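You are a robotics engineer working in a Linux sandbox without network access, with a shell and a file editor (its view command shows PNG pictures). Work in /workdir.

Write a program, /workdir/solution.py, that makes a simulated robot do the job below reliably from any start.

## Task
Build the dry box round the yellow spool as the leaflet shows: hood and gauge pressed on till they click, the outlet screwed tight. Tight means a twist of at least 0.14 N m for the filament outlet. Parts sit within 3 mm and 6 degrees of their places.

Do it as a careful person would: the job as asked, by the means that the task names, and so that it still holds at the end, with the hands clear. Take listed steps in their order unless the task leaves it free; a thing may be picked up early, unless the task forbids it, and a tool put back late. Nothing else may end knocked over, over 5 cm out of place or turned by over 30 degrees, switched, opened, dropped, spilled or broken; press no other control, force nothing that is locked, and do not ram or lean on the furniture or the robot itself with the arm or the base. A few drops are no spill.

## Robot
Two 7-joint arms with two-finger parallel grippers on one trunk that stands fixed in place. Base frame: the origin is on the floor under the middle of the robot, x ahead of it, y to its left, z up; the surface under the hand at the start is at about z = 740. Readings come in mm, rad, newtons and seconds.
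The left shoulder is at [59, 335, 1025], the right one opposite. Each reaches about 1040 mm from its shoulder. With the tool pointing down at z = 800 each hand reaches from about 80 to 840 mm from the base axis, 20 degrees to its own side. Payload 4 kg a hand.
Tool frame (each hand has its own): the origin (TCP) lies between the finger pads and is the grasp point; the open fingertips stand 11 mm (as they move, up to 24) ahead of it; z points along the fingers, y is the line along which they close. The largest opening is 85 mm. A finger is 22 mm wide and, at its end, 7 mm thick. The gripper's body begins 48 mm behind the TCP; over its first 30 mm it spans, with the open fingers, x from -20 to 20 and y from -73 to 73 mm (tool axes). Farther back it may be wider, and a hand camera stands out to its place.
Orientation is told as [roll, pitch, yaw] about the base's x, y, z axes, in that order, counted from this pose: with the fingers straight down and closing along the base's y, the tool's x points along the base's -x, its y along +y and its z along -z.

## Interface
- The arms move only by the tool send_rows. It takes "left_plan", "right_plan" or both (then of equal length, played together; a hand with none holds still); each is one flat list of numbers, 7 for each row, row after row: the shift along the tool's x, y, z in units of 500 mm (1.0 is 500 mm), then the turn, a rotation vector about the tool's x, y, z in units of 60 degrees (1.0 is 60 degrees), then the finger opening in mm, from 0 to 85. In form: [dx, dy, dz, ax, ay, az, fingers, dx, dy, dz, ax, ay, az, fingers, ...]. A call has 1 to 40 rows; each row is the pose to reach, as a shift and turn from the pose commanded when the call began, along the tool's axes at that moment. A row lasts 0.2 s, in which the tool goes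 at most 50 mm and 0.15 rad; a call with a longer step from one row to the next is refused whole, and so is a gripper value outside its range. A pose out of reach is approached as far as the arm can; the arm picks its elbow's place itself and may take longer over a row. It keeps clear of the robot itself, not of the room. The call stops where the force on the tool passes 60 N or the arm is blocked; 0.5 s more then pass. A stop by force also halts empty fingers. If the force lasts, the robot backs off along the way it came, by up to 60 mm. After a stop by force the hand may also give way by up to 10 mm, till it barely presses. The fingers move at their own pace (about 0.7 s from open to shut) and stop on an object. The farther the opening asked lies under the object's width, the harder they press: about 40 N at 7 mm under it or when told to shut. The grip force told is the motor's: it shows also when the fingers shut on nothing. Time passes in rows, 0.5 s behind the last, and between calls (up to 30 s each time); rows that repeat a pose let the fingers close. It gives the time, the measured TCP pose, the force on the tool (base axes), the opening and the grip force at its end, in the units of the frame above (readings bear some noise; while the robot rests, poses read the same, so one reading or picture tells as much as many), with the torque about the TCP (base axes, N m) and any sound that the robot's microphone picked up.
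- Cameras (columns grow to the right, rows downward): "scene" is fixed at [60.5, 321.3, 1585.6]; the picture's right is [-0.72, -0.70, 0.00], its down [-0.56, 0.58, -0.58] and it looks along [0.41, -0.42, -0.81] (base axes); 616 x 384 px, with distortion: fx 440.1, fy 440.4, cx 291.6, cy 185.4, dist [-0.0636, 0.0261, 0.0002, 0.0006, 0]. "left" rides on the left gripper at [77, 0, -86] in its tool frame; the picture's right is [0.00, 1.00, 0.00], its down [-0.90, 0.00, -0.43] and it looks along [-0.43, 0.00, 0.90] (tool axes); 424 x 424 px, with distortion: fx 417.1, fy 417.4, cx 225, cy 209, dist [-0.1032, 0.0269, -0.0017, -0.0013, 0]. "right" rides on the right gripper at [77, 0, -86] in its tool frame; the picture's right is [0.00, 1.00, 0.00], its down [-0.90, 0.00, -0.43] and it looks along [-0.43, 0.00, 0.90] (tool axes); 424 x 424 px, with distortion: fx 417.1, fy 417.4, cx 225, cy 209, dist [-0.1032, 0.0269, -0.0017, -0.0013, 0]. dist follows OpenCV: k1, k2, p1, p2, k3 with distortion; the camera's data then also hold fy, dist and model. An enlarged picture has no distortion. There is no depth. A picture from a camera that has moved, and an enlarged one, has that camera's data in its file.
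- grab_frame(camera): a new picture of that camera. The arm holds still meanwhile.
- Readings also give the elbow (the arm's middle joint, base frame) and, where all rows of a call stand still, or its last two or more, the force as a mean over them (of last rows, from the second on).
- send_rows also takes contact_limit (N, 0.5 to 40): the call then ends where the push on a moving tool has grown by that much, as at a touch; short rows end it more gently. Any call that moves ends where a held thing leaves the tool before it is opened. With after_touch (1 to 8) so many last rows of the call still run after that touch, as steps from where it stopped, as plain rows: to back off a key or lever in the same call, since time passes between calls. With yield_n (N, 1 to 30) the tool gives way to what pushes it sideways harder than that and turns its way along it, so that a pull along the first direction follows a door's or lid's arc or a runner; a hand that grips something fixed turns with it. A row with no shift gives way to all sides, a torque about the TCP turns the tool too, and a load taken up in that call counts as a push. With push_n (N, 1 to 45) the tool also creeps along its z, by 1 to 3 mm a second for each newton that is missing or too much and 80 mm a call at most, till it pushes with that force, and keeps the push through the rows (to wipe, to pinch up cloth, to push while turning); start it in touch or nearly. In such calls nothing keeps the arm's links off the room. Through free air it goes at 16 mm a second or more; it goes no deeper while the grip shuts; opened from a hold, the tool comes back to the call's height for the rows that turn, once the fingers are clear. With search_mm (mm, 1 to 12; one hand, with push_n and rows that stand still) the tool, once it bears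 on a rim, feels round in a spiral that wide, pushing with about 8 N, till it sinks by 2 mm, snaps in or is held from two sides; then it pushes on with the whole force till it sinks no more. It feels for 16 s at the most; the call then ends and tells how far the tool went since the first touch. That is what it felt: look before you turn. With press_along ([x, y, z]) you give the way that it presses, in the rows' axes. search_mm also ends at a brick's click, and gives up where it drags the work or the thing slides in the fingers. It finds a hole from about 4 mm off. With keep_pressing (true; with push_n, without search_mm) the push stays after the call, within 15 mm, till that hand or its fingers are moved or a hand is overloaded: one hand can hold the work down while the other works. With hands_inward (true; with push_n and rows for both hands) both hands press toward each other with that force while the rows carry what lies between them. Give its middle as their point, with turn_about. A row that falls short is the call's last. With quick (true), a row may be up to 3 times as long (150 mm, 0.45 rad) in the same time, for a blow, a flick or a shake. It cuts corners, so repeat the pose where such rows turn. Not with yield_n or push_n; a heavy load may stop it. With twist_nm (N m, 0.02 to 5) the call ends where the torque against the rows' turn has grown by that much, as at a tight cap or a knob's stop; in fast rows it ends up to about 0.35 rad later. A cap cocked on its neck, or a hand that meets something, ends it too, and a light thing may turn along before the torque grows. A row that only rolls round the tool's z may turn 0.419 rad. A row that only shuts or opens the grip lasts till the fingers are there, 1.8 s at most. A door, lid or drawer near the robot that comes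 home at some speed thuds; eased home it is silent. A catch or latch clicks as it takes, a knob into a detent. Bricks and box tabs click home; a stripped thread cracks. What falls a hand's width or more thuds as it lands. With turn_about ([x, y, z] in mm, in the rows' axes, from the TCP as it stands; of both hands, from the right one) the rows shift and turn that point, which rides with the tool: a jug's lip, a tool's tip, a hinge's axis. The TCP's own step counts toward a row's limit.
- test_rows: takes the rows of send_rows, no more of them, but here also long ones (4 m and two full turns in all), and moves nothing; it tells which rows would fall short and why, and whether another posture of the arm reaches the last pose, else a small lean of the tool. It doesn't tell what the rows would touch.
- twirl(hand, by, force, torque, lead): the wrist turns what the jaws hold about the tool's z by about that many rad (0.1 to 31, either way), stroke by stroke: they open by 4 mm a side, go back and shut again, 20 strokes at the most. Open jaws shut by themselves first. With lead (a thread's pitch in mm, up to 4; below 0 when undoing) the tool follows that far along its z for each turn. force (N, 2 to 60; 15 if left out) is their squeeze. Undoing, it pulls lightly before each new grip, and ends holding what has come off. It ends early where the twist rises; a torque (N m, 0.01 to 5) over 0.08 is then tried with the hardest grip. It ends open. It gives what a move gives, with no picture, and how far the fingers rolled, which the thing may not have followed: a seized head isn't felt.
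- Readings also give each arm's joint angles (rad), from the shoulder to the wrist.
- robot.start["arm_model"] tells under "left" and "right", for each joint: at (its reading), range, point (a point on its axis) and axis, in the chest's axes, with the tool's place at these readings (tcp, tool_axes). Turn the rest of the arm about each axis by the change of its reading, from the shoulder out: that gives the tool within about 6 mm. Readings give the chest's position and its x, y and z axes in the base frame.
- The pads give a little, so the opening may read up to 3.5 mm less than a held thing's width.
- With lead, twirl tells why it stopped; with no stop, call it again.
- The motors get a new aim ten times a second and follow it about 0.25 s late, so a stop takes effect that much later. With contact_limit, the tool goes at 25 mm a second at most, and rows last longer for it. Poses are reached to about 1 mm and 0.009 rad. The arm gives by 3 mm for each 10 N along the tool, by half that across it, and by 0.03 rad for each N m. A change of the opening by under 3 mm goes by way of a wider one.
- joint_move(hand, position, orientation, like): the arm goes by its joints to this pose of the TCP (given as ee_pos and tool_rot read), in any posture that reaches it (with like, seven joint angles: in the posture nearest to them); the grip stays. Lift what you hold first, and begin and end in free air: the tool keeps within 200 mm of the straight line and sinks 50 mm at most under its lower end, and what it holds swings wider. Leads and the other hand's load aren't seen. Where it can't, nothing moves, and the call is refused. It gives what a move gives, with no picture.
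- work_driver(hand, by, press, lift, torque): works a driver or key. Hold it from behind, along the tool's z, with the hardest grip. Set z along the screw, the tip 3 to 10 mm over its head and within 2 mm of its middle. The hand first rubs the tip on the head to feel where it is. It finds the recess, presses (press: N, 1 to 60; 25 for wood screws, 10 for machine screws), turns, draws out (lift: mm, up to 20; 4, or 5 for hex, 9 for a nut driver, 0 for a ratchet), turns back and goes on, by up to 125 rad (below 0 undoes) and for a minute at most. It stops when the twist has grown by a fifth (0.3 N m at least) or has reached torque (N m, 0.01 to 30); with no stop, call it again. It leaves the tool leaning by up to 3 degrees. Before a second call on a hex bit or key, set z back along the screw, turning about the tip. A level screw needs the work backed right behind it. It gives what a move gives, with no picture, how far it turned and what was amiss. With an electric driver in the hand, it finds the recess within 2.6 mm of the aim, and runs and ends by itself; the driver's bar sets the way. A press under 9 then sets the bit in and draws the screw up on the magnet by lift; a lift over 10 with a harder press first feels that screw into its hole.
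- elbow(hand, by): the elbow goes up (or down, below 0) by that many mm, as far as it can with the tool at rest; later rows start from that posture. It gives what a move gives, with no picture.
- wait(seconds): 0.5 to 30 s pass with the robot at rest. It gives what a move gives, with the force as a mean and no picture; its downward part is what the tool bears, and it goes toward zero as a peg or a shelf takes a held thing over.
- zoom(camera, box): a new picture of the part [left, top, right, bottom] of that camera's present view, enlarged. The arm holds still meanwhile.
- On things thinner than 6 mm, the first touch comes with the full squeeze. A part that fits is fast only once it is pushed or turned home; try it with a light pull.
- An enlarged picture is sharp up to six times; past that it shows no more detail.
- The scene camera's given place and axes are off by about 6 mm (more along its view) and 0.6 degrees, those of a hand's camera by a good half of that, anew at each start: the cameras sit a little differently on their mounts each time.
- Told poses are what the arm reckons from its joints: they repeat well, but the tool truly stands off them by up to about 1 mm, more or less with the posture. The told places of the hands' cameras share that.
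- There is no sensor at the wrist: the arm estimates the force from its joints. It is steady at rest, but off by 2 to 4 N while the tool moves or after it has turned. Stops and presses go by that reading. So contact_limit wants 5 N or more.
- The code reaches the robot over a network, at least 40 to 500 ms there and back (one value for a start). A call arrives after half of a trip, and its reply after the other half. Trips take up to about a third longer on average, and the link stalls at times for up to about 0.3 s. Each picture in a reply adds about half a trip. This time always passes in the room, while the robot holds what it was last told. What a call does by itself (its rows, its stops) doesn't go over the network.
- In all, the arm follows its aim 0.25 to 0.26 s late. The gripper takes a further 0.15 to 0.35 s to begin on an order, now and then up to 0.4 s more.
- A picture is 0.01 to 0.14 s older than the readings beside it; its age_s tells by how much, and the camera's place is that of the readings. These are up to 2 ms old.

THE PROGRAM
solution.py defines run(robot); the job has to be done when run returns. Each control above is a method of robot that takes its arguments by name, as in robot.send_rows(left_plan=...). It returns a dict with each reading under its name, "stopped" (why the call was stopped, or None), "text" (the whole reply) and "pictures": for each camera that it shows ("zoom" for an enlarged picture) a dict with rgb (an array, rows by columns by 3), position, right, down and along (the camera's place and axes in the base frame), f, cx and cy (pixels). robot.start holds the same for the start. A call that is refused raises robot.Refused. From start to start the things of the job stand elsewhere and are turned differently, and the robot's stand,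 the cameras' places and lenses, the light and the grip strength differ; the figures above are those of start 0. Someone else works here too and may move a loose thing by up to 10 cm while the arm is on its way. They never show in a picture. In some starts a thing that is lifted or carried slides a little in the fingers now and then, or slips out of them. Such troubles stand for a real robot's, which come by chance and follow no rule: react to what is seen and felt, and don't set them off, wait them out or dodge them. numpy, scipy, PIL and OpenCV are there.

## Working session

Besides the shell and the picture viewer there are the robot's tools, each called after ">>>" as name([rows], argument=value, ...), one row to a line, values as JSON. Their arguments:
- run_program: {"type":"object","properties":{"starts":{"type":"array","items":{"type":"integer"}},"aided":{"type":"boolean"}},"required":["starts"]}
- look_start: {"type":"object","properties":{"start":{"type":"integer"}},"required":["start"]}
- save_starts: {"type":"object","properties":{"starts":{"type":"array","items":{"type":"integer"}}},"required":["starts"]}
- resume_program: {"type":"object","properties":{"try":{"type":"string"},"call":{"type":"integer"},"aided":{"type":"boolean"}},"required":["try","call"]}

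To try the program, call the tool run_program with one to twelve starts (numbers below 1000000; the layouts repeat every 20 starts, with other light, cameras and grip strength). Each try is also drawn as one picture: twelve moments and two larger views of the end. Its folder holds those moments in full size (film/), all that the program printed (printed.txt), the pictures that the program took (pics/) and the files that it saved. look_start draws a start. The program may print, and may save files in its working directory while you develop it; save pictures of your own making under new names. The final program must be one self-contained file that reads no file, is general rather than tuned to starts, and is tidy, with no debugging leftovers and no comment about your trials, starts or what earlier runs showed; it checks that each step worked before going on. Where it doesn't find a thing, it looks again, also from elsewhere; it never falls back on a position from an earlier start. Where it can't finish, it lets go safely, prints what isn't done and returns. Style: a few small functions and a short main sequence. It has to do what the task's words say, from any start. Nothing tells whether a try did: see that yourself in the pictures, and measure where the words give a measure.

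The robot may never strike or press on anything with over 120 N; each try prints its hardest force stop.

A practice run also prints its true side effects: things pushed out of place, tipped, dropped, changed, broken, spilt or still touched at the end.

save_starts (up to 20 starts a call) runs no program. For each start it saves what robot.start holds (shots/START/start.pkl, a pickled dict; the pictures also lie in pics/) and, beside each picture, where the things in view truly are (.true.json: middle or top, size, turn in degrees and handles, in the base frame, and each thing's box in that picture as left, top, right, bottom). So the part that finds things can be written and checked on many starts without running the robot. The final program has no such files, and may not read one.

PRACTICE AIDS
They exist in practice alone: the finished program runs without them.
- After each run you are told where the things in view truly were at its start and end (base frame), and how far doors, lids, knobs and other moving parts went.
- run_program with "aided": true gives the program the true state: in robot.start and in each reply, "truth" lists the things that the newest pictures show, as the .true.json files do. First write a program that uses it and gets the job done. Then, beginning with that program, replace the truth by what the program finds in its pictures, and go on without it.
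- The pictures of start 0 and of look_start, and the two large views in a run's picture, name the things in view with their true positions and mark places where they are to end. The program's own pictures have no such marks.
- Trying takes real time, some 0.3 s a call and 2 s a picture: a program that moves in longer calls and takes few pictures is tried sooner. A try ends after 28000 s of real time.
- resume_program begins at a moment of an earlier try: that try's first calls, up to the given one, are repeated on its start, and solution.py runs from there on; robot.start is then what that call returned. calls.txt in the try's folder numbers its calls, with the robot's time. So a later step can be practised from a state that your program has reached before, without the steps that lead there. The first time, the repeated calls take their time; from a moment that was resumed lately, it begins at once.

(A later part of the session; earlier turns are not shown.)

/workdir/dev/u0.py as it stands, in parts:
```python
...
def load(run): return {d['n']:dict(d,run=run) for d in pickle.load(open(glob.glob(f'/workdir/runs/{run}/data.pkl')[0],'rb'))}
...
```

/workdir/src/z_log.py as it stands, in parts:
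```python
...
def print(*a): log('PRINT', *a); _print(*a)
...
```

```bash
cd /workdir; cat src/c_see.py; cat src/z_log.py src/z_drop.py src/z_resume.py; cat dev/mkres.py dev/ed.py dev/u0.py dev/y23.py; ls runs | tail -20
```

```text
# ---------------------------------------------------------------- pictures

CAMERA = pose(-77, 0, 87, PI / 2, 0, PI - 0.4451)  # in the hand's frame: x right, y down, z along the view
GOOD, FAIR = 0.72, 0.52  # likenesses that end a search, and that are the least to go by
SLIDES = [*product([0], (4, 0, -4, -8, -12, -16, -20), [0]), *product((-12, -6, 6, 12), (0, -12), [0]),
          *product((-5, 0, 5), [0], (-0.2, 0.2))]  # how a held part may have moved: ahead, up, and about the closing line


def hull(pixels):
    return cv2.convexHull(pixels.astype(np.float32), returnPoints=False)[:, 0]


def sample(image, pixels, outside=0.0):
    return map_coordinates(image, [pixels[..., 1], pixels[..., 0]], order=1, cval=outside)


class View:
    """A picture from a hand's camera, and where things fall in it."""

    def __init__(self, picture, hand, mount, wood):
        self.rgb = cv2.GaussianBlur((picture['rgb'] / wood).astype(np.float32), (0, 0), 0.7)
        self.logs = np.log(self.rgb + 0.03)
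        self.tones = self.logs @ np.float32([[-1, 1, 0], [0, -1, 1], [1, 0, 0]])
        self.f, self.centre = picture['f'], np.array([picture['cx'], picture['cy']])
        self.hand, self.camera = hand, hand @ mount
        self.to_camera, self.eye = inv(self.camera), self.camera[:3, 3]
        self.hidden, self.maps = np.zeros(self.rgb.shape[:2], np.float32), {}

    def project(self, points):
        q = apply(self.to_camera, points)
        return self.f * q[..., :2] / np.maximum(q[..., 2:], 5) + self.centre

    def scale(self, point):
        """Pixels to a mm at this place."""
        return self.f / norm(point - self.eye)

    def hide(self, T, marks):
        for mark in marks:
            u = np.clip(self.project(apply(T, mark.points)), -4000, 4000)
            cv2.fillConvexPoly(self.hidden, np.round(u[hull(u)]).astype(np.int32), float(mark.colour is not HOLE))

    def map(self, colour):
        """How well each pixel fits the colour, and its shade, which falls off at that colour's edges."""
        if colour not in self.maps:
            low, high = np.float32([colour.blueness, colour.redness, colour.lightness]).T
            fit = np.clip(np.minimum(self.tones - low, high - self.tones) / 0.14 + 0.5, 0, 1).prod(axis=-1)
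            self.maps[colour] = fit, self.logs @ np.float32(colour.edge)
        return self.maps[colour]

    def outline(self, points, spacing):
        """Places along the outline of a convex solid, their pixels, and the outward normals in the picture."""
        u = self.project(points)
        a = hull(u)
        b = np.roll(a, -1)
        side = u[b] - u[a]
        length = norm(side, axis=1) + 1e-9
        end = np.cumsum(length)
        s = np.arange(0, end[-1], max(min(spacing, end[-1] / 12), end[-1] / 500))
        k = np.searchsorted(end, s)
        t = ((end[k] - s) / length[k])[:, None]
        places = points[a[k]] * t + points[b[k]] * (1 - t)
        return places, self.project(places), side[k, ::-1] * [1, -1] / length[k, None]

    def outlines(self, T, marks, reach):
        """The marks' outlines, without what a nearer mark hides or what has the same colour right behind it."""
        marks = sorted(marks, key=lambda m: (m.layer, -norm(apply(T, m.points.mean(0)) - self.eye)))
        lines = [self.outline(apply(T, m.points), 1.5 * reach) for m in marks]
        for i, (mark, (places, u, normals)) in enumerate(zip(marks, lines)):
            if mark.colour:
                free, sides = np.ones(len(u), bool), np.array([u - reach * normals, u + 1.5 * normals])
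                for k, (other, (_, v, out)) in enumerate(zip(marks, lines)):
                    inner, outer = (sides @ out.T - (v * out).sum(1)).max(-1) < 0.5
                    if k < i:
                        free[outer] = other.colour not in (None, mark.colour)
                    elif k > i:
                        free[inner | outer] = False
                yield mark.colour, places[free], u[free], normals[free]

    def likeness(self, T, marks, shifts, tolerance):
        """For each shift of the marks, the share of their outlines that has its colour within and an edge across."""
        reach = max(1.7, tolerance * self.scale(apply(T, marks[0].points.mean(0))))
        hits, count = 0.0, 1.0
        for colour, places, _, normals in self.outlines(T, marks, reach):
            (fit, shade), u = self.map(colour), self.project(places + shifts[:, None])
            inner, outer, seen = u - reach * normals, u + reach * normals, 1 - sample(self.hidden, u, 1)
            contrast = np.clip((sample(shade, inner, -9) - sample(shade, outer, 9)) / 0.25, 0, 1)
            hits, count = hits + (sample(fit, inner) * contrast * seen).sum(1), count + (0.4 + 0.6 * seen).sum(1)
        return hits / count

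    def match(self, poses, marks, shifts, tolerance):
        """The likeliest of these poses, each with each of the shifts."""
        scores = np.array([self.likeness(T, marks, shifts, tolerance) for T in poses])
        i, k = np.unravel_index(scores.argmax(), scores.shape)
        return pose(*shifts[k]) @ poses[i], scores[i, k]

    def edges(self, T, marks, reach):
        """Look across the marks' outlines for their edges: places, normals, offsets in pixels, contrasts."""
        found, steps = [], np.arange(-reach - 1.5, reach + 1.6, 0.5)
        for colour, places, u, normals in self.outlines(T, marks, 2):
            across, i = u[:, None] + normals[:, None] * steps[:, None], np.arange(len(u))
            values = np.dstack([sample(self.rgb[..., c], across, np.nan) for c in range(3)])
            change = np.nan_to_num(values[:, :-4] - values[:, 4:]) * (sample(self.hidden, across[:, 2:-2], 1) < 0.01)[..., None]
            fall = 0.6 * norm(change, axis=-1) if colour.either else change @ colour.edge
            k = np.clip(np.argmax(fall * np.exp(-(steps[2:-2] / reach) ** 2), axis=1), 1, len(steps) - 6)
            a, b, c = fall[i, k - 1], fall[i, k], fall[i, k + 1]
            offsets = steps[k + 2] + 0.25 * np.clip((a - c) / np.minimum(a - 2 * b + c, -1e-6), -3, 3)
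            contrasts, seen = np.maximum(b, 0) * (b > 0.97 * np.maximum(a, c)), sample(self.hidden, u, 1) < 0.01
            found.append([v[seen] for v in (places, normals, offsets, contrasts)])
        return [np.concatenate(v) for v in zip(*found)]

    def face_fits(self, T, face):
        """Whether the side of a thing that is turned to the camera shows this face, if it is the top, and else none."""
        sight = apply(inv(T), self.eye)
        if not face or abs(sight[2] - 9) < 0.55 * norm(sight):
            return True
        u = self.project(apply(T, grid(*[np.arange(-11, 11.1, 0.5)] * 2, 18.5 * (sight[2] > 0))))
        redness, lightness = sample(self.tones[..., 1], u), sample(self.tones[..., 2], u)
        dots = np.mean(redness > np.median(redness) + 0.08) > 0.06
        digits = np.mean(lightness < np.median(lightness) - 0.2) > 0.03
        return ('dots' if dots else 'digits' if digits else '') == (face if sight[2] > 0 else '')


def refine(views, T, marks, frame, slack, reaches):
    """Move the marks from this pose onto their edges; the slack tells how freely along and about each axis of the frame.

    Returns the share of the outlines that then lies on edges, in the direction where it is least, and the new pose.
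    """
    state, local, prior = np.zeros(6), inv(frame) @ T, 1 / np.square(slack)
    for reach in np.repeat(reaches, 2):
        found = []
        for view in views:
            radius = max(2.0, reach * view.scale(apply(T, marks[0].points.mean(0))))
            places, normals, offsets, contrasts = view.edges(T, marks, radius)
            q = apply(view.to_camera, places)
            pull = np.c_[normals, -(normals * q[:, :2]).sum(1) / q[:, 2]] * view.f / q[:, 2:] @ (view.to_camera @ frame)[:3, :3]
            rows = np.c_[pull, np.cross(apply(inv(frame), places) - state[:3], pull)]
            found.append((rows / radius * 4, offsets / radius * 4, contrasts ** 2 / (contrasts ** 2 + 0.001), normals))
        J, e, sure, normals = map(np.concatenate, zip(*found))
        step = np.zeros(6)
        for _ in range(6):
            W = J.T * (0.2 * sure / (1 + (e - J @ step) ** 2) ** 2)
            step = np.linalg.solve(W @ J + np.diag(prior), W @ e - prior * state)
        state += step
        T = frame @ pose(*state[:3]) @ turned(local, state[3:], np.zeros(3))
    facing = (normals @ [[1, 0.71, 0, -0.71], [0, 0.71, 1, 0.71]]) ** 2
    return min(sure * (abs(e - J @ step) < 2.5) @ facing / (facing.sum(0) + 6)), T


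def settle(view, T, look):
    """Fit a thing at rest: on the level where it is thought to be, or else free in height and tilt. Returns likeness and pose."""
    frame, best = pose(*apply(T, np.array(look.patch)), yaw_of(T)), None
    tips = [1e-4 if axis == look.axle else 0.3 for axis in 'xy']
    large = look.loose and look.radius > 60
    for slack in ([8, 8, 1e-3, 1e-4, 1e-4, 0.2], [8, 8, 15, *tips, 0.2])[:1 + look.loose]:
        T = refine([view], T, look.marks, frame, slack, (12, 8) * large + (5, 2.5, 1.2, 0.6))[1]
        score, sunk = view.likeness(T, look.marks, np.zeros((1, 3)), 0.8)[0], max(0, TABLE - look.lowest(T))
        if best is None or sunk < (12 if large else 4) and score > best[0] + 0.15 * (tilt_of(best[1]) < 0.1):
            sight = view.eye - frame[:3, 3]
            best = score, pose(*sight / sight[2] * sunk) @ T
    if look.trim and view.scale(T[:3, 3]) > 1.2:
        share, T = lock(view, T, look.trim)
        return share + 0.25, T
    return best


def lock(view, T, marks):
    """Fit a thing that stands level within a few mm of this pose. Returns share and pose."""
    shifts = grid(*[np.arange(-7, 7.1)] * 2, 0).reshape(-1, 3)
    T = view.match([T @ pose(yaw=a) for a in (0, -0.02, 0.02)], marks, shifts, 0.8)[0]
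    return refine([view], T, marks, T, [4, 4, 1e-3, 1e-4, 1e-4, 0.05], (1.2, 0.6))


def patches(view, look, height):
    """The places at this height that have the thing's colours in them and not round them, the clearest first."""
    step = max(look.radius / 8, 1.5)
    places = grid(np.arange(180, 880, step), np.arange(-620, 420, step), height)
    u = view.project(places)
    fit = np.max([sample(view.map(c)[0] * (1 - view.hidden), u) for c in look.colours], axis=0)
    if look.hollow:  # a thin ring on a ground of its own colour
        shade = sample(view.map(look.colours[0])[1], u)
        fit *= np.clip(cv2.morphologyEx(shade, cv2.MORPH_TOPHAT, np.ones((5, 5))) / 0.15, 0, 1)
    radii = norm(grid(*[np.arange(-12, 13) * step] * 2, 0), axis=-1) / look.radius
    inner, outer = (radii >= look.hollow) & (radii < 1), (radii > 1.15) & (radii < 1.5)
    response = cv2.filter2D(fit, -1, inner / inner.sum() - outer / outer.sum())
    peaks = (response == cv2.dilate(response, np.ones((13, 13)))) & (response > 0.08)
    return places[peaks][np.argsort(-response[peaks])]


def search(view, look, level, tilt, allowed):
    """Look for a thing that lies on this level with this tilt. Yields likenesses and poses."""
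    tolerance, patch, large = 2 + look.radius / 40, np.array(look.patch), look.radius > 40
    lies = [pose(yaw=a, roll=tilt) for a in (yaws(20, 2 * PI) if 0 < tilt < PI and not large else look.headings)]
    lies = [raised(L, level - (look.lowest(L) if tilt else 0)) for L in lies]
    middles, span = [apply(L, patch) for L in lies], 1.3 * tolerance * (np.arange(-7, 8) if large else np.arange(-3, 4))
    for place in [p for p in patches(view, look, middles[0][2]) if allowed(p)][:5]:
        for _ in range(1 + large):
            poses = [pose(*place - m) @ L for L, m in zip(lies, middles)]
            T, score = view.match(poses, look.marks, grid(span, span, 0).reshape(-1, 3), tolerance)
            place = apply(T, patch)
        if score > 0.3:
            yield settle(view, T, look)


def fit_in_hand(view, T, look):
    """Fit a held part: where it was in the fingers, or else slid, or else turned between them. Returns share and pose."""
    middle, across, fine = apply(T, look.middle), view.hand[:3, 1], max(0.5, look.radius / 40)
    frame = pose(*middle - view.hand[:3, 3]) @ view.hand
    share, seen = refine([view], T, look.marks, frame, [1.5, 0.5, 0.2, 0.008, 0.002, 0.004], (2, 1, fine))
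    options = [(share + 0.1 * (norm(apply(seen, look.middle) - middle) < 2), seen)]
    for x, z, pitch in SLIDES if options[0][0] < 0.85 else ():
        start = pose(*view.hand[:3, 0] * x + [0, 0, z]) @ turned(T, pitch * across, middle)
        slack = [6 if x or pitch else 1.2, 0.5, 5, 0.008, abs(pitch) + 0.002, 0.004]
        share, seen = refine([view], start, look.marks, frame, slack, (4, 2, 1, fine))
        options.append((share - 0.06 * bool(x) - (0.1 if angle(T, seen) > 0.08 else 1) * bool(pitch), seen))
    share, seen = max(options, key=first)
    shift, turn = apply(seen, look.middle) - middle, Rotation.from_matrix(seen[:3, :3] @ T[:3, :3].T).as_rotvec()
    return share, pose(*shift - across * (shift @ across)) @ turned(T, across * (turn @ across), middle)  # as the pads allow


def find_mount(views):
    """The camera's true pose on the hand, from where the open fingers show in its pictures."""
    shifts = grid(*[np.arange(-10, 10.1, 1.25)] * 2, np.arange(-22, 27, 2)).reshape(-1, 3) @ -CAMERA[:3, :3].T
    T = pose(*shifts[np.argmax(sum(v.likeness(np.eye(4), FINGERS, shifts, 1.2) for v in views))])
    return inv(refine(views, T, FINGERS, T @ CAMERA, [4] * 3 + [0.006] * 3, (2, 1, 0.5, 0.4, 0.4))[1]) @ CAMERA


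def find_leaflet(views):
    """The line on the table with paper behind it and none before it or beside it. Returns likeness and pose."""
    places = grid(np.arange(400, 900, 5), np.arange(-550, 550, 5), TABLE)
    seen = [sample(1 - v.hidden, v.project(places)) for v in views]
    paper = sum(s * sample(v.map(WHITE)[0], v.project(places)) for s, v in zip(seen, views)) / (sum(seen) + 0.01)
    options = []
    for yaw in np.arange(-0.5, 0.51, 0.04) - PI / 2:
        x, y, _ = np.moveaxis(apply(pose(yaw=-yaw), grid(*[np.arange(-250, 251, 5)] * 2, 0)), -1, 0)
        inner = (abs(x) < 210) & (y > 0) & (y < 30)
        outer = (abs(x) < 240) & (abs(y) < 30) & ~inner
        response = cv2.filter2D(paper, -1, inner / inner.sum() - outer / outer.sum(), borderType=cv2.BORDER_CONSTANT)
        options.append((response.max(), pose(*places.reshape(-1, 3)[response.argmax()], yaw)))
    return max(options, key=first)




# ================================================================ development log
import pickle, time, traceback
NAMES = {'base': 'dry box base', 'pod': 'desiccant pod', 'roller': 'spool roller', 'spool': 'small filament spool', 'hood': 'dry box hood',
         'gauge': 'humidity gauge', 'outlet': 'filament outlet', 'leaflet': 'dry box leaflet', 'chock': 'spool chock', 'stand': 'outlet stand'}
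HALF = {'base': 20, 'pod': 9, 'roller': 13, 'spool': 70, 'hood': 100, 'gauge': 9.5, 'outlet': 14, 'leaflet': 133, 'stand': 7, 'chock': 13}
DATA, LOG, JL, SPY = [], [], [], []
< truncated lines 250-253 >
    c = apply(T, np.array([0, 0, HALF[name]])); ts = [t for t in SPY[0].truth if t['name'] == NAMES[name]]
    s = f'{np.round(c).astype(int)} yaw {np.degrees(yaw_of(T)):.0f} tilt {np.degrees(tilt_of(T)):.0f}'
    if not ts: return s
    t = min(ts, key=lambda t: norm(t['centre'] - c)); dy = np.degrees(wrap(2 * (yaw_of(T) - np.radians(t['yaw'] + 90 * (name == 'roller')))) / 2)
    return s + f" ERR {(c - t['centre']) @ frame[:3, :3]} {'' if name in ('pod', 'gauge', 'outlet', 'stand') else round(dy, 1)} truetilt {t['tilt']}"
def traced(cls, name, show):
    f = getattr(cls, name) if cls else globals()[name]
    def g(*a, **k):
        out = f(*a, **k); show(a, out); return out
    setattr(cls, name, g) if cls else globals().__setitem__(name, g)
def keep(a, view):
    arm = a[0]; DATA.append(dict(n=SPY[0].n, hand=arm.name, T=arm.T, width=arm.width, load=arm.load and arm.load.name, grip=arm.grip, pic=a[1], truth=SPY[0].truth,
                                 mount=arm.mount, wood=arm.wood, things=[(t.name, t.T, t.seat) for t in SPY[0].job.scene.known()]))
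LAST = {}
traced(Arm, 'view_of', keep)
traced(Job, '__init__', lambda a, o: setattr(SPY[0], 'job', a[0]))
traced(None, 'refine', lambda a, o: LAST.update(refine=o))
traced(None, 'settle', lambda a, o: LAST.update(settle=o))
traced(None, 'fit_in_hand', lambda a, o: LAST.update(hand=o))
traced(None, 'find_mount', lambda a, o: log('mount', (inv(CAMERA) @ o)[:3, 3], Rotation.from_matrix((inv(CAMERA) @ o)[:3, :3]).as_rotvec() * 1000, 'share %.2f' % LAST['refine'][0]))
traced(None, 'find_leaflet', lambda a, o: log('leaflet %.2f' % o[0], err('leaflet', o[1] @ pose(y=96))))
traced(Scene, 'examine', lambda a, o: log('   examine', a[2].name, '%.2f' % o[0], err(a[2].name, o[1])))
traced(Scene, 'track', lambda a, o: log('   track', a[2].name, o, '%.2f' % LAST['refine'][0], err(a[2].name, LAST['refine'][1], a[1].T)))
traced(Scene, 'check_grip', lambda a, o: log('   grip %.2f' % LAST['hand'][0], a[1].grip[:3, 3], 'lean', np.degrees(lean_of(a[1].grip))[:2], 'w', a[1].width, err(a[1].load.name, a[1].T @ a[1].grip, a[1].T).partition('ERR')[2]))
traced(Scene, 'sits_well', lambda a, o: log('SITS', a[2].name, o, '%.2f' % LAST['settle'][0], (inv(a[2].host.T @ a[3]) @ LAST['settle'][1])[:3, 3], err(a[2].name, a[2].host.T @ a[3])))
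traced(Job, 'survey', lambda a, o: log('SURVEY done'))
traced(Job, 'lower', lambda a, o: log('  LOWER', a[2].name, o, 'proud', round((a[1].T @ a[1].grip - a[3])[2, 3], 1), 'F', a[1].lift_force, 'lag', (a[1].T - a[1].aim)[:3, 3], 'stretch', round(a[1].stretch(a[1].T))))
traced(Job, 'approach', lambda a, o: log('PICK', a[1].name, o.arm.name, np.round(o.hand[:3, 3]), 'twist', round(o.arm.twist(o.hand), 2), 'lean', round(tilt_of(o.hand), 2), 'cost', round(o.cost), o.final))
_print = print
def print(*a): log('PRINT', *a); _print(*a)
class Spy:
    def __init__(s, robot): s.r = robot; s.start = robot.start; s.Refused = robot.Refused; s.now = 0; s.n = 0; s.truth = []; SPY.append(s)
    def __getattr__(s, name):
        def f(**k):
            o = getattr(s.r, name)(**k); s.now = o.get('time', s.now); s.n += 1
            if name == 'zoom': s.truth = o.get('truth', [])
            odd = [l[:110] for l in o['text'].split('\n') if not l.startswith(('time', 'left_', 'right_', 'chest', 'stops so', 'strokes')) and 'joints allow' not in l]
            if name != 'zoom':
                h = 'left' if 'left' in str(k) else 'right'
                JL.append(f"{s.n} {name[:5]} {h[0]} {np.round(o[h + '_ee_pos']).astype(int)} {np.round(o[h + '_tool_rot'], 2).tolist()} q {np.round(o[h + '_joint angles'], 2).tolist()} w {o[h + '_gripper_width']} F {o[h + '_contact_force']}")
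                if odd: log('      ', name, odd, o[h + '_ee_pos'])
            elif 'heard' in o['text']: log('      ', name, [l for l in odd if 'heard' in l])
            return o
        return f
_run = run
def run(robot):
    t0 = time.time()
    try: _run(Spy(robot))
    except Exception: traceback.print_exc(); LOG.append(traceback.format_exc())
    finally:
        pickle.dump(DATA, open('data.pkl', 'wb')); open('log.txt', 'w').write('\n'.join(LOG) + '\n'); open('joints.txt', 'w').write('\n'.join(JL) + '\n'); _print('real', round(time.time() - t0), 'pics', len(DATA))


# ================================================================ development: let parts fall on the way
WHAT = {'spool': (0.08, 0.45), 'hood': (0.45, 1.0)}
_follow, _line_up = Arm.follow, Job.line_up
DROP, ARMED = {}, []
def line_up(self, arm, part):
    if not DROP:
        rng = np.random.default_rng(int(self.robot.start['pictures']['scene']['rgb'].sum()))
        DROP.update({k: rng.uniform(*v) for k, v in WHAT.items()})
    if DROP.get(part.name): ARMED.append(DROP[part.name]); DROP[part.name] = 0
    return _line_up(self, arm, part)
def follow(self, poses, opening=None, pressing=False, **options):
    if not (ARMED and self.load):
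        return _follow(self, poses, opening, pressing, **options)
    at = ARMED.pop(); k = max(1, int(at * (len(poses) - 3))); a = max(0, k - 25)
    if a: _follow(self, poses[:a])
    rows = []
    for i, T in enumerate([*poses[a:k + 4]]):
        D = inv(self.aim) @ T
        rows += [*(D[:3, 3] * TO_TOOL / 500), *(Rotation.from_matrix(D[:3, :3]).as_rotvec() * TO_TOOL / (PI / 3)), 0 if a + i < k - 1 else self.width + 3]
    self.read(self.robot.send_rows(**{f'{self.name}_plan': [float(v) for v in rows]})); self.aim = self.T
    print('DROP', self.load.name, round(at, 2), self.T[:3, 3], 'call', SPY[0].n)
    self.fingers(0)
    raise Trouble('dropped')
Arm.follow, Job.line_up = follow, line_up


# ================================================================ development: resume
def get_ready(self):
    s = self.scene; pool = [s.base, *s.parts, s.leaflet, s.chock, s.stand]
    for n, T, seat in [('base', [[0.15723, -0.98756, -1e-05, 587.54326], [0.98756, 0.15723, 0.0, -29.92988], [-0.0, -1e-05, 1.0, 739.99999], [0.0, 0.0, 0.0, 1.0]], None), ('pod', [[-0.91796, -0.39667, -1e-05, 587.5432], [0.39667, -0.91796, 0.0, -29.92986], [-1e-05, 0.0, 1.0, 749.99999], [0.0, 0.0, 0.0, 1.0]], [[0.2474, -0.96891, 0.0, 0.0], [0.96891, 0.2474, 0.0, 0.0], [0.0, 0.0, 1.0, 10.0], [0.0, 0.0, 0.0, 1.0]]), ('roller', [[-0.98756, -0.15723, -1e-05, 580.9393], [0.15723, -0.98756, 0.0, -71.40741], [-1e-05, 0.0, 1.0, 761.00006], [0.0, 0.0, 0.0, 1.0]], [[0.0, -1.0, 0.0, -42.0], [1.0, 0.0, 0.0, 0.0], [0.0, 0.0, 1.0, 21.0], [0.0, 0.0, 0.0, 1.0]]), ('roller', [[-0.98756, -0.15723, -1e-05, 594.14699], [0.15723, -0.98756, 0.0, 11.54774], [-1e-05, 0.0, 1.0, 760.99992], [0.0, 0.0, 0.0, 1.0]], [[0.0, -1.0, 0.0, 42.0], [1.0, 0.0, 0.0, 0.0], [0.0, 0.0, 1.0, 21.0], [0.0, 0.0, 0.0, 1.0]]), ('spool', [[0.15723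, -0.98756, -1e-05, 587.54309], [0.98756, 0.15723, 0.0, -29.92981], [-0.0, -1e-05, 1.0, 771.99999], [0.0, 0.0, 0.0, 1.0]], [[1.0, 0.0, 0.0, 0.0], [0.0, 1.0, 0.0, 0.0], [0.0, 0.0, 1.0, 32.0], [0.0, 0.0, 0.0, 1.0]]), ('hood', [[-0.99975, -0.02258, 0.0, 618.0], [0.02258, -0.99975, 0.0, -173.2], [0.0, 0.0, 1.0, 740.0], [0.0, 0.0, 0.0, 1.0]], None), ('gauge', [[0.99951, 0.03124, 0.0, 361.51053], [-0.03124, 0.99951, -0.0, -268.93107], [-0.0, 0.0, 1.0, 740.0], [0.0, 0.0, 0.0, 1.0]], None), ('outlet', [[0.99999, -0.0054, 0.0, 433.60338], [0.0054, 0.99999, -0.0, -299.34876], [-0.0, 0.0, 1.0, 740.0], [0.0, 0.0, 0.0, 1.0]], None), ('leaflet', [[0.13954, 0.99022, 0.0, 705.0], [-0.99022, 0.13954, -0.0, 10.0], [-0.0, 0.0, 1.0, 740.0], [0.0, 0.0, 0.0, 1.0]], None), ('chock', [[-0.86772, -0.49705, -0.0, 577.43198], [0.49705, -0.86772, -0.0, 247.40259], [0.0, -0.0, 1.0, 740.0], [0.0, 0.0, 0.0, 1.0]], None), ('stand', [[0.99996, 0.00892, -0.0, 324.39525], [-0.00892, 0.99996, -0.0, -31.5118], [0.0, 0.0, 1.0, 740.0], [0.0, 0.0, 0.0, 1.0]], None)]:
        t = next(t for t in pool if t.name == n); pool.remove(t); t.seen, t.seat = np.array(T), seat and np.array(seat)
        if seat: t.seat = min(t.seats, key=lambda q: norm(q - t.seat))
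    self.robot.start = dict(self.robot.start, pictures={'left': {'f': 417.1, 'cx': 225.0, 'cy': 209.0}, 'right': {'f': 417.1, 'cx': 225.0, 'cy': 209.0}})
    for a in self.arms:
        a.mount, a.wood = map(np.array, {'right': ([[1e-05, 0.90287, 0.4299, -77.54143], [1.0, -2e-05, 3e-05, 2.13358], [4e-05, 0.4299, -0.90287, 86.38562], [0.0, 0.0, 0.0, 1.0]], [187.8889, 157.52029, 112.76267]), 'left': ([[-0.0073, 0.90264, 0.43033, -77.63184], [0.99997, 0.00662, 0.00309, -0.90946], [-6e-05, 0.43034, -0.90267, 93.45311], [0.0, 0.0, 0.0, 1.0]], [141.20711, 117.76108, 85.0632])}[a.name]); a.opening = 85 if a.width > 83 else 0
    self.fitter = self.arms[0]
Job.get_ready = get_ready
_build = Job.build
def build(self, part):
    _build(self, part)
    if part.name == 'hood': raise Failure('stopped on purpose')
Job.build = build
"""mkres.py RUN CALL [stop_after]: write src/z_resume.py that restores what the program knew at that call"""
from u0 import *
import json
run,call=sys.argv[1],int(sys.argv[2]); D=load(run); n=min((k for k in D if k>=call),default=max(D)); d=D[n]
L=lambda a:None if a is None else np.round(a,5).tolist()
cams={}
for k in sorted(D): cams[D[k]['hand']]=(L(D[k]['mount']),L(D[k]['wood']))
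lens={h:{k:json.load(open(f'/workdir/runs/{run}/pics/000_{h}.json'))[k] for k in ('f','cx','cy')} for h in ('left','right')} if os.path.exists(f'/workdir/runs/{run}/pics/000_left.json') else None
things=[(a,L(T),L(s)) for a,T,s in d['things']]
stop=sys.argv[3] if len(sys.argv)>3 else ''
open('/workdir/src/z_resume.py','w').write(f'''

# ================================================================ development: resume
def get_ready(self):
    s = self.scene; pool = [s.base, *s.parts, s.leaflet, s.chock, s.stand]
    for n, T, seat in {things}:
        t = next(t for t in pool if t.name == n); pool.remove(t); t.seen, t.seat = np.array(T), seat and np.array(seat)
        if seat: t.seat = min(t.seats, key=lambda q: norm(q - t.seat))
    self.robot.start = dict(self.robot.start, pictures={lens})
    for a in self.arms:
        a.mount, a.wood = map(np.array, {cams}[a.name]); a.opening = 85 if a.width > 83 else 0
    self.fitter = self.arms[0]
Job.get_ready = get_ready
_build = Job.build
def build(self, part):
    _build(self, part)
    if part.name == {stop!r}: raise Failure('stopped on purpose')
Job.build = build
''')
print(n,[(a,None if T is None else np.round(np.array(T)[:3,3]).tolist(),s is not None) for a,T,s in things])
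def sub(f,*pairs):
    f='/workdir/src/'+f; s=open(f).read()
    for a,b in pairs:
        assert s.count(a)==1,(f,a,s.count(a)); s=s.replace(a,b)
    open(f,'w').write(s)
def swap(f,start,end,new):
    f='/workdir/src/'+f; s=open(f).read(); assert s.count(start)==1,(start,s.count(start)); i=s.index(start); j=s.index(end,i+1) if end else len(s)
    open(f,'w').write(s[:i]+new+s[j:])
import sys,pickle,time,glob,os
sys.path.insert(0,'/workdir/dev')
from vis0 import save
for f in ('a_head','b_things','c_see','d_arm','e_scene','f_job'): exec(open(f'/workdir/src/{f}.py').read())
np.set_printoptions(precision=2,suppress=True,linewidth=200)
NAMES = {'base': 'dry box base', 'pod': 'desiccant pod', 'roller': 'spool roller', 'spool': 'small filament spool', 'hood': 'dry box hood',
         'gauge': 'humidity gauge', 'outlet': 'filament outlet', 'leaflet': 'dry box leaflet', 'chock': 'spool chock', 'stand': 'outlet stand'}
HALF={'base':20,'pod':9,'roller':13,'spool':70,'hood':100,'gauge':9.5,'outlet':14,'leaflet':133,'stand':7,'chock':13}
def true_pose(name, t):
    T = pose(*t['centre'][:2], t['centre'][2] - HALF[name], np.radians(t['yaw'])+PI/2*(name=='roller'))
    if abs(T[2,3]-740)<1.1: T[2,3]=740
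    return T
def load(run): return {d['n']:dict(d,run=run) for d in pickle.load(open(glob.glob(f'/workdir/runs/{run}/data.pkl')[0],'rb'))}
def arm_of(d):
    a=Arm.__new__(Arm); a.T,a.mount,a.wood,a.width,a.grip=d['T'],d['mount'],d['wood'],d['width'],d['grip']; a.load=d['load'] and Thing(d['load']); return a
def view(d,past=True): v=arm_of(d).view_of(d['pic'],past); v.raw=d['pic']['rgb']; return v
def scene_of(d):
    s=Scene(); pool=[s.base,*s.parts,s.leaflet,s.chock,s.stand]
    for n,T,seat in d['things']:
        t=next(t for t in pool if t.name==n); pool.remove(t); t.seen,t.seat=T,seat
    return s
def thing(s,n): return next(t for t in [s.base,*s.parts] if t.name==n)
def raw(v,text=''):
    im=np.ascontiguousarray(np.clip(255*(v.raw/255)**.8,0,255).astype(np.uint8)); cv2.putText(im,text,(2,14),0,.45,(255,0,255)); return im
def drawm(v,T,marks,text=''):
    im=raw(v,text); r=max(1.7,.8*v.scale(apply(T,marks[0].points.mean(0))))
    for c,_,u,n in v.outlines(T,marks,r):
        fit,shade=v.map(c); a=sample(fit,u-r*n); b=np.clip((sample(shade,u-r*n,-9)-sample(shade,u+r*n,9))/.25,0,1); h=sample(v.hidden,u,1)
        for p,x,y,z in zip(u,a,b,h): cv2.circle(im,(int(np.clip(p[0],-999,999)),int(np.clip(p[1],-999,999))),1,(128,128,128) if z>.5 else (255,0,0) if x<.5 else (0,0,255) if y<.5 else (0,255,0),-1)
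    return im
def drawe(v,T,marks,text='',reach=.6):
    im=raw(v,text); pl,n,off,c=v.edges(T,marks,max(2,reach*v.scale(apply(T,marks[0].points.mean(0)))))
    for q,cc in zip(v.project(pl)[::2],c[::2]): cv2.circle(im,(int(round(q[0])),int(round(q[1]))),0,(0,255,0) if cc>.03 else (255,0,0),-1)
    return im
if __name__=='__main__' and sys.argv[0].endswith('u0.py'):
    D=load(sys.argv[1]); size=int(os.environ.get('S',320)); save('/tmp/m.png',[cv2.resize(raw(view(D[int(n)]),n),(size,size),interpolation=cv2.INTER_AREA) for n in sys.argv[2:]],1280//size)
from u0 import *
def job_of(d):
    s=scene_of(d); arms=[]
    class R: start={f'{n}_{k}':v for n in('left','right') for k,v in dict(tool_rot=[0,0,0],ee_pos=[400,0,1100],contact_force=[0,0,0],gripper_width=85).items()}
    for n in ('right','left'):
        R.start[f'{n}_joint angles']=[0]*7; R.start['text']=''; a=Arm(R,n); a.T=a.aim=a.parking; arms.append(a)
    return s,arms,Planner(s,arms)
def show(h,P,part):
    if not h: print('none'); return
    pl=P.free_place(h.arm,part,h.grip,h.width); H=pl[1]@inv(h.grip)
    print(round(h.cost),h.arm.name,h.final,'hand',h.hand[:3,3].round(),'z',h.hand[:3,2],'tw %.1f'%h.arm.twist(h.hand),'| place',round(pl[0]),pl[1][:3,3],'tilt %.2f'%tilt_of(pl[1]),'hand',H[:3,3].round(),'z',H[:3,2],'tw %.1f'%h.arm.twist(H))
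if __name__=='__main__':
  for run,name,n in [(f'048_start{r}','spool',n) for r,n in ((87,258),(88,146),(92,166),(93,150))]+[('046_start65','hood',194),('046_start61','hood',179),('046_start62','hood',180),('034_start1','hood',338),('047_start85','hood',230),('036_start4','hood',185)]:
    d=load(run)[n]; s,arms,P=job_of(d); o=thing(s,name); o.T=max(s.sightings(view(d),o),key=first)[1]; t0=time.time(); print(run,end=' '); show(P.hold(o,arms),P,o); print('   %.1f s'%(time.time()-t0))
048_start89
048_start90
048_start91
048_start92
048_start93
048_start94
048_start95
049_start85
050_start60
050_start61
050_start62
050_start65
050_start67
050_start68
050_start71
050_start88
050_start92
050_start93
050_start96
050_start97
```

```bash
cd /workdir/runs; echo 88; grep -n "" 050_start88/joints.txt | sed -n '/^[0-9]*:17[5-9] /,/^[0-9]*:200 /p' | cut -d: -f2- | cut -c1-170; grep -n -m12 -A3 "fell short" 050_start88/log.txt | cut -c1-260 | head -40
```

```text
88
175 send_ l [509 167 788] [0.0, 0.02, 2.09] q [0.15, 0.74, -0.28, 1.74, 0.27, 0.68, 0.48] w 45.9 F [0.3, 0.0, 0.5]
176 send_ l [509 166 804] [0.01, 0.02, 2.09] q [0.15, 0.72, -0.29, 1.72, 0.26, 0.73, 0.49] w 45.9 F [0.1, -0.4, -3.5]
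178 send_ l [386 180 833] [2.25, 1.57, -1.94] q [-1.59, 2.07, -0.96, 2.38, 0.76, 0.08, 1.58] w 45.6 F [1.0, -0.6, 0.5]
180 send_ l [387 179 818] [3.08, 1.57, -1.12] q [-1.62, 2.12, -0.95, 2.34, 0.78, 0.15, 1.6] w 45.6 F [0.8, -0.5, 1.3]
181 send_ l [387 180 814] [3.03, 1.57, -1.16] q [-1.63, 2.12, -0.94, 2.33, 0.78, 0.16, 1.6] w 45.6 F [0.7, -0.8, 0.6]
182 send_ l [386 180 812] [3.08, 1.57, -1.11] q [-1.63, 2.13, -0.94, 2.33, 0.78, 0.17, 1.61] w 45.6 F [1.1, -0.9, 0.1]
183 send_ l [386 180 811] [-2.66, 1.56, -0.57] q [-1.64, 2.14, -0.94, 2.32, 0.78, 0.18, 1.62] w 45.6 F [0.0, -0.5, 5.4]
184 send_ l [386 180 811] [-2.5, 1.55, -0.41] q [-1.65, 2.15, -0.93, 2.32, 0.79, 0.19, 1.62] w 45.6 F [-0.9, 0.8, 9.6]
185 send_ l [386 179 811] [-2.57, 1.56, -0.48] q [-1.64, 2.14, -0.93, 2.32, 0.78, 0.18, 1.62] w 45.6 F [1.8, -1.1, 5.2]
186 send_ l [386 180 811] [-2.63, 1.55, -0.54] q [-1.66, 2.15, -0.94, 2.32, 0.79, 0.2, 1.62] w 57.5 F [0.3, -0.4, 4.1]
187 send_ l [363 219 810] [-2.96, 1.57, -0.87] q [-1.83, 2.12, -0.94, 2.31, 0.74, 0.38, 1.64] w 57.5 F [-0.1, -1.6, 3.6]
188 send_ l [363 218 845] [-2.84, 1.57, -0.75] q [-1.77, 2.04, -1.0, 2.38, 0.72, 0.3, 1.58] w 85.3 F [0.7, -2.0, 2.2]
189 send_ l [364 220 936] [-2.92, 1.57, -0.82] q [-1.66, 1.87, -1.25, 2.53, 0.82, 0.16, 1.18] w 85.3 F [-0.6, 0.1, 3.4]
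190 send_ l [336 382 889] [-0.14, 0.78, 1.74] q [-1.75, 1.34, -1.63, 2.22, 0.71, 0.94, 1.12] w 85.3 F [-0.5, -0.8, 1.8]
191 send_ l [340 486 963] [-0.08, 0.39, 1.68] q [-1.7, 1.04, -1.78, 1.91, 0.67, 1.36, 1.21] w 85.3 F [0.3, -1.1, 1.4]
192 send_ l [ 355  516 1028] [-0.05, 0.19, 1.64] q [-1.62, 0.87, -1.81, 1.72, 0.67, 1.55, 1.27] w 85.3 F [0.6, -1.7, 0.6]
193 send_ l [ 366  522 1064] [-0.02, 0.1, 1.63] q [-1.54, 0.78, -1.79, 1.61, 0.68, 1.65, 1.29] w 85.3 F [-0.7, 0.0, 0.7]
194 send_ l [ 373  521 1082] [-0.01, 0.04, 1.61] q [-1.5, 0.74, -1.79, 1.56, 0.7, 1.7, 1.29] w 85.3 F [-0.5, -1.5, -0.5]
195 joint l [ 380  520 1100] [0.0, 0.0, 1.6] q [-0.56, 0.14, -0.02, 1.53, 0.0, 1.47, 2.08] w 85.3 F [-0.1, -1.7, -0.4]
65: 189  313.4 PRINT Trouble with the spool: the left hand fell short
66: 190  316.4 PRINT Trouble with the spool: the left hand fell short
67: 191  318.9 PRINT Trouble with the spool: the left hand fell short
68: 192  320.2 PRINT Trouble with the spool: the left hand fell short
69: 193  321.2 PRINT Trouble with the spool: the left hand fell short
70: 194  322.3 PRINT Trouble with the spool: the left hand fell short
71- 194  322.3 PRINT Not done: the spool could not be fitted. Still to fit: spool, hood, gauge, outlet
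```

```bash
cd /workdir/runs; echo 67; awk '$1>=325 && $1<=352' 050_start67/joints.txt | cut -c1-170; echo 60;  awk '$1>=222 && $1<=250' 050_start60/joints.txt | cut -c1-170; python - <<'E'
import pickle
s=pickle.load(open('/workdir/shots/0/start.pkl','rb'))
m=s['arm_model']
print(m.keys() if hasattr(m,'keys') else m)
import pprint; pprint.pprint(m,width=200,compact=True)
E
```

```text
67
325 send_ l [500 239 787] [0.0, -0.0, -2.61] q [-0.22, 0.8, -0.67, 1.81, -2.45, -0.77, 1.8] w 44.8 F [0.3, 1.0, -1.0]
327 send_ l [ 545   82 1034] [0.0, 0.0, -2.06] q [0.15, 0.67, -0.68, 1.08, -2.74, -1.52, 1.32] w 44.8 F [0.4, 0.7, -0.1]
330 send_ l [545  83 998] [0.0, 0.0, -2.06] q [0.14, 0.69, -0.68, 1.16, -2.73, -1.42, 1.3] w 44.8 F [0.0, -0.2, 0.5]
332 send_ l [545  82 968] [0.0, 0.0, -2.04] q [0.14, 0.7, -0.65, 1.23, -2.73, -1.34, 1.28] w 44.8 F [-0.7, 1.3, 0.9]
333 send_ l [546  83 965] [0.0, 0.0, -2.06] q [0.14, 0.71, -0.65, 1.23, -2.72, -1.33, 1.29] w 44.8 F [-0.7, 0.6, -0.1]
334 send_ l [546  83 964] [0.0, 0.0, -2.06] q [0.14, 0.71, -0.65, 1.24, -2.72, -1.33, 1.29] w 44.8 F [-0.4, 0.7, 0.0]
335 send_ l [546  83 962] [0.0, 0.0, -2.06] q [0.14, 0.71, -0.65, 1.24, -2.72, -1.32, 1.28] w 44.8 F [0.0, 0.5, 0.4]
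336 send_ l [546  83 961] [0.0, 0.0, -2.06] q [0.14, 0.71, -0.65, 1.24, -2.72, -1.32, 1.28] w 44.8 F [0.1, 0.0, 0.5]
337 send_ l [546  83 960] [0.0, 0.0, -2.06] q [0.14, 0.71, -0.65, 1.24, -2.72, -1.32, 1.28] w 44.8 F [0.3, 0.1, 0.7]
338 send_ l [546  83 959] [0.0, 0.0, -2.06] q [0.14, 0.71, -0.65, 1.25, -2.72, -1.31, 1.28] w 44.8 F [-0.4, 0.7, 2.9]
339 send_ l [546  83 956] [0.0, 0.0, -2.06] q [0.14, 0.72, -0.65, 1.25, -2.72, -1.31, 1.28] w 44.8 F [0.7, 0.4, 0.8]
340 send_ l [546  83 955] [0.0, 0.0, -2.06] q [0.14, 0.72, -0.65, 1.25, -2.72, -1.31, 1.28] w 44.8 F [0.8, -0.2, 1.2]
341 send_ l [546  83 954] [0.0, 0.0, -2.06] q [0.14, 0.72, -0.65, 1.25, -2.72, -1.3, 1.28] w 44.8 F [0.8, 0.2, 2.1]
342 send_ l [545  83 953] [-0.0, 0.0, -2.06] q [0.14, 0.72, -0.65, 1.26, -2.71, -1.3, 1.28] w 44.8 F [0.5, 1.1, 3.7]
343 send_ l [545  83 953] [-0.0, 0.0, -2.06] q [0.14, 0.72, -0.65, 1.26, -2.71, -1.3, 1.28] w 44.8 F [0.5, 1.1, 3.8]
344 send_ l [545  83 953] [-0.0, 0.0, -2.06] q [0.14, 0.72, -0.65, 1.26, -2.71, -1.3, 1.28] w 55.6 F [0.9, 0.3, -0.7]
345 send_ l [546  83 998] [-0.0, 0.0, -2.06] q [0.14, 0.69, -0.67, 1.16, -2.73, -1.42, 1.3] w 55.6 F [0.0, 0.0, -1.3]
346 send_ l [ 545   82 1033] [0.0, 0.0, -2.06] q [0.15, 0.67, -0.68, 1.08, -2.74, -1.52, 1.32] w 85.0 F [0.2, 0.1, -0.3]
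347 send_ l [ 427  393 1098] [0.0, 0.0, 2.3] q [-0.91, 1.0, -2.11, 1.52, -2.19, -2.05, 3.06] w 85.0 F [-0.3, -0.6, 1.0]
348 send_ l [ 426  393 1098] [0.0, 0.0, 2.3] q [-0.92, 1.0, -2.12, 1.52, -2.2, -2.05, 3.06] w 85.0 F [-0.8, -0.2, -0.1]
349 send_ l [ 425  392 1099] [0.0, 0.0, 2.29] q [-0.91, 1.0, -2.12, 1.52, -2.2, -2.05, 3.06] w 85.0 F [0.0, 0.1, -0.3]
350 send_ l [ 423  393 1099] [0.0, 0.0, 2.29] q [-0.92, 1.0, -2.12, 1.52, -2.2, -2.05, 3.06] w 85.0 F [0.1, 0.6, 0.1]
351 send_ l [ 421  394 1098] [-0.0, 0.01, 2.28] q [-0.93, 1.0, -2.13, 1.54, -2.2, -2.05, 3.06] w 85.0 F [0.4, 0.2, -0.3]
352 send_ l [ 420  394 1098] [-0.01, 0.01, 2.27] q [-0.93, 1.0, -2.13, 1.54, -2.2, -2.05, 3.07] w 85.0 F [0.5, 0.2, 0.0]
60
222 send_ r [ 453 -126 1207] [-0.0, 0.0, 3.06] q [0.46, 0.35, -0.03, 0.91, 0.01, 1.88, -0.56] w 85.2 F [1.2, -1.7, 0.5]
223 send_ r [ 483 -129 1070] [-0.0, -0.0, 3.06] q [0.45, 0.38, 0.01, 1.31, -0.0, 1.46, -0.52] w 85.2 F [0.6, -0.2, 0.4]
226 send_ r [ 385  -63 1170] [-0.06, 0.05, -0.77] q [0.35, 0.36, -0.51, 1.07, 0.12, 1.81, 1.57] w 85.2 F [-0.1, 1.6, -1.2]
227 send_ r [ 350  -40 1170] [-0.0, 0.1, 0.1] q [0.32, 0.38, -0.71, 1.09, 0.17, 1.83, 2.28] w 85.2 F [-0.1, 0.7, -2.7]
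229 send_ r [ 349 -251 1170] [0.0, 0.1, -0.15] q [-0.26, 0.06, -0.52, 1.42, -0.01, 1.76, 2.73] w 85.2 F [-1.0, 0.7, -2.5]
232 send_ r [ 380 -521 1100] [0.0, 0.0, -1.6] q [-0.62, 0.14, -0.09, 1.53, 0.01, 1.47, 2.07] w 85.2 F [0.5, -0.2, -1.2]
233 send_ l [ 278 -237 1100] [-0.0, -0.0, 0.12] q [1.09, 0.87, -0.61, 0.42, 0.49, 1.91, 1.68] w 85.2 F [0.1, 1.5, -2.8]
234 send_ l [ 261 -353 1069] [-0.26, -0.06, 0.09] q [1.17, 0.93, -0.59, 0.42, 0.52, 1.58, 1.66] w 85.2 F [-2.1, 1.2, -1.5]
236 send_ l [ 260 -354 1070] [-0.26, -0.06, 0.09] q [1.18, 0.93, -0.59, 0.42, 0.52, 1.58, 1.66] w 85.2 F [-1.4, 1.0, -2.1]
238 send_ l [ 230 -356 1070] [-0.24, -0.16, 0.1] q [1.28, 0.91, -0.53, 0.45, 0.58, 1.59, 1.58] w 85.2 F [-2.0, 2.8, -0.9]
239 send_ l [ 230 -354 1091] [-0.24, -0.16, 0.1] q [1.31, 0.93, -0.52, 0.32, 0.59, 1.68, 1.62] w 85.2 F [1.5, 1.8, -0.6]
240 send_ l [ 230 -312 1075] [0.18, -0.3, -1.51] q [1.46, 0.64, 0.19, 0.93, 0.02, 1.25, -2.99] w 85.2 F [0.0, -0.6, -1.4]
241 send_ l [ 228 -316 1065] [0.17, -0.3, -1.51] q [1.45, 0.65, 0.18, 0.94, 0.0, 1.23, -2.98] w 85.2 F [0.0, 0.1, -0.6]
242 send_ l [ 273 -298 1058] [0.31, -0.13, -2.29] q [1.26, 0.63, -0.0, 1.0, 0.06, 1.18, -2.15] w 85.2 F [0.0, 1.1, 0.2]
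243 send_ l [ 305 -312 1062] [0.33, -0.03, -2.68] q [1.17, 0.71, -0.09, 0.84, 0.08, 1.27, -1.71] w 85.2 F [-0.3, 0.0, 1.9]
244 send_ l [ 317 -330 1066] [0.32, 0.03, -2.86] q [1.16, 0.79, -0.12, 0.66, 0.1, 1.37, -1.51] w 85.2 F [1.3, 0.1, 1.3]
245 send_ l [ 301  435 1087] [0.02, 0.05, 1.84] q [0.05, -0.12, 0.45, 1.83, 0.01, 1.44, 1.7] w 85.2 F [-0.9, -0.1, 0.4]
246 send_ l [ 299  533 1085] [0.02, 0.01, 1.7] q [-0.08, 0.01, 0.64, 1.72, -0.0, 1.43, 2.17] w 85.2 F [0.8, -0.1, -2.3]
247 send_ l [ 341  528 1092] [0.02, 0.0, 1.65] q [-0.06, 0.08, 0.61, 1.64, -0.04, 1.45, 2.17] w 85.2 F [-0.3, -1.1, 0.3]
248 send_ l [ 360  525 1096] [0.01, 0.01, 1.62] q [-0.06, 0.12, 0.6, 1.59, -0.07, 1.46, 2.18] w 85.2 F [-1.9, -1.1, -0.8]
dict_keys(['left', 'right'])
{'left': {'at': [-0.10926, 0.47909, -0.63059, 1.43955, 0.28414, 1.31511, 2.60263],
          'axis': [[0.0, 0.0, -1.0], [-0.109, 0.994, 0.0], [0.4582, 0.0503, 0.8874], [0.4321, 0.8599, -0.2718], [0.83, -0.497, -0.2531], [0.5136, 0.858, -0.0007], [-0.0005, -0.0005, -1.0]],
          'point': [[60.0, 330.0, -128.4], [59.4, 335.3, 0.0], [155.1, 352.3, 186.7], [248.8, 357.3, 375.1], [419.0, 248.3, 324.1], [506.9, 195.5, 297.3], [506.7, 195.2, 129.8]],
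          'range': [[-3.05433, 3.05433], [-2.19911, 2.19911], [-3.05433, 3.05433], [0.03491, 2.53073], [-3.05433, 3.05433], [-2.04204, 2.04204], [-3.05433, 3.05433]],
          'slides': [False, False, False, False, False, False, False],
          'tcp': [506.6, 195.2, -12.2],
          'tool_axes': [[-1.0, 0.0004, 0.0005], [0.0004, 1.0, -0.0005], [-0.0005, -0.0005, -1.0]]},
 'right': {'at': [-0.6531, 0.6833, -1.18944, 1.41703, 0.63111, 1.4556, 2.61834],
           'axis': [[0.0, 0.0, 1.0], [0.6076, 0.7942, 0.0], [-0.5014, 0.3836, -0.7755], [-0.3456, 0.733, 0.586], [-0.8607, -0.4964, 0.1134], [-0.4996, 0.8662, -0.0003], [-0.0016, -0.0006, 1.0]],
           'point': [[60.0, -330.0, -128.4], [56.7, -334.3, 0.0], [158.4, -420.0, 163.2], [261.6, -496.1, 330.0], [438.8, -387.9, 310.2], [529.9, -335.2, 298.1], [530.1, -334.9, 130.7]],
           'range': [[-3.05433, 3.05433], [-2.19911, 2.19911], [-3.05433, 3.05433], [0.03491, 2.53073], [-3.05433, 3.05433], [-2.04204, 2.04204], [-3.05433, 3.05433]],
           'slides': [False, False, False, False, False, False, False],
           'tcp': [530.3, -334.9, -11.4],
           'tool_axes': [[-1.0, 0.0001, -0.0016], [0.0001, 1.0, 0.0006], [0.0016, 0.0006, -1.0]]}}
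```

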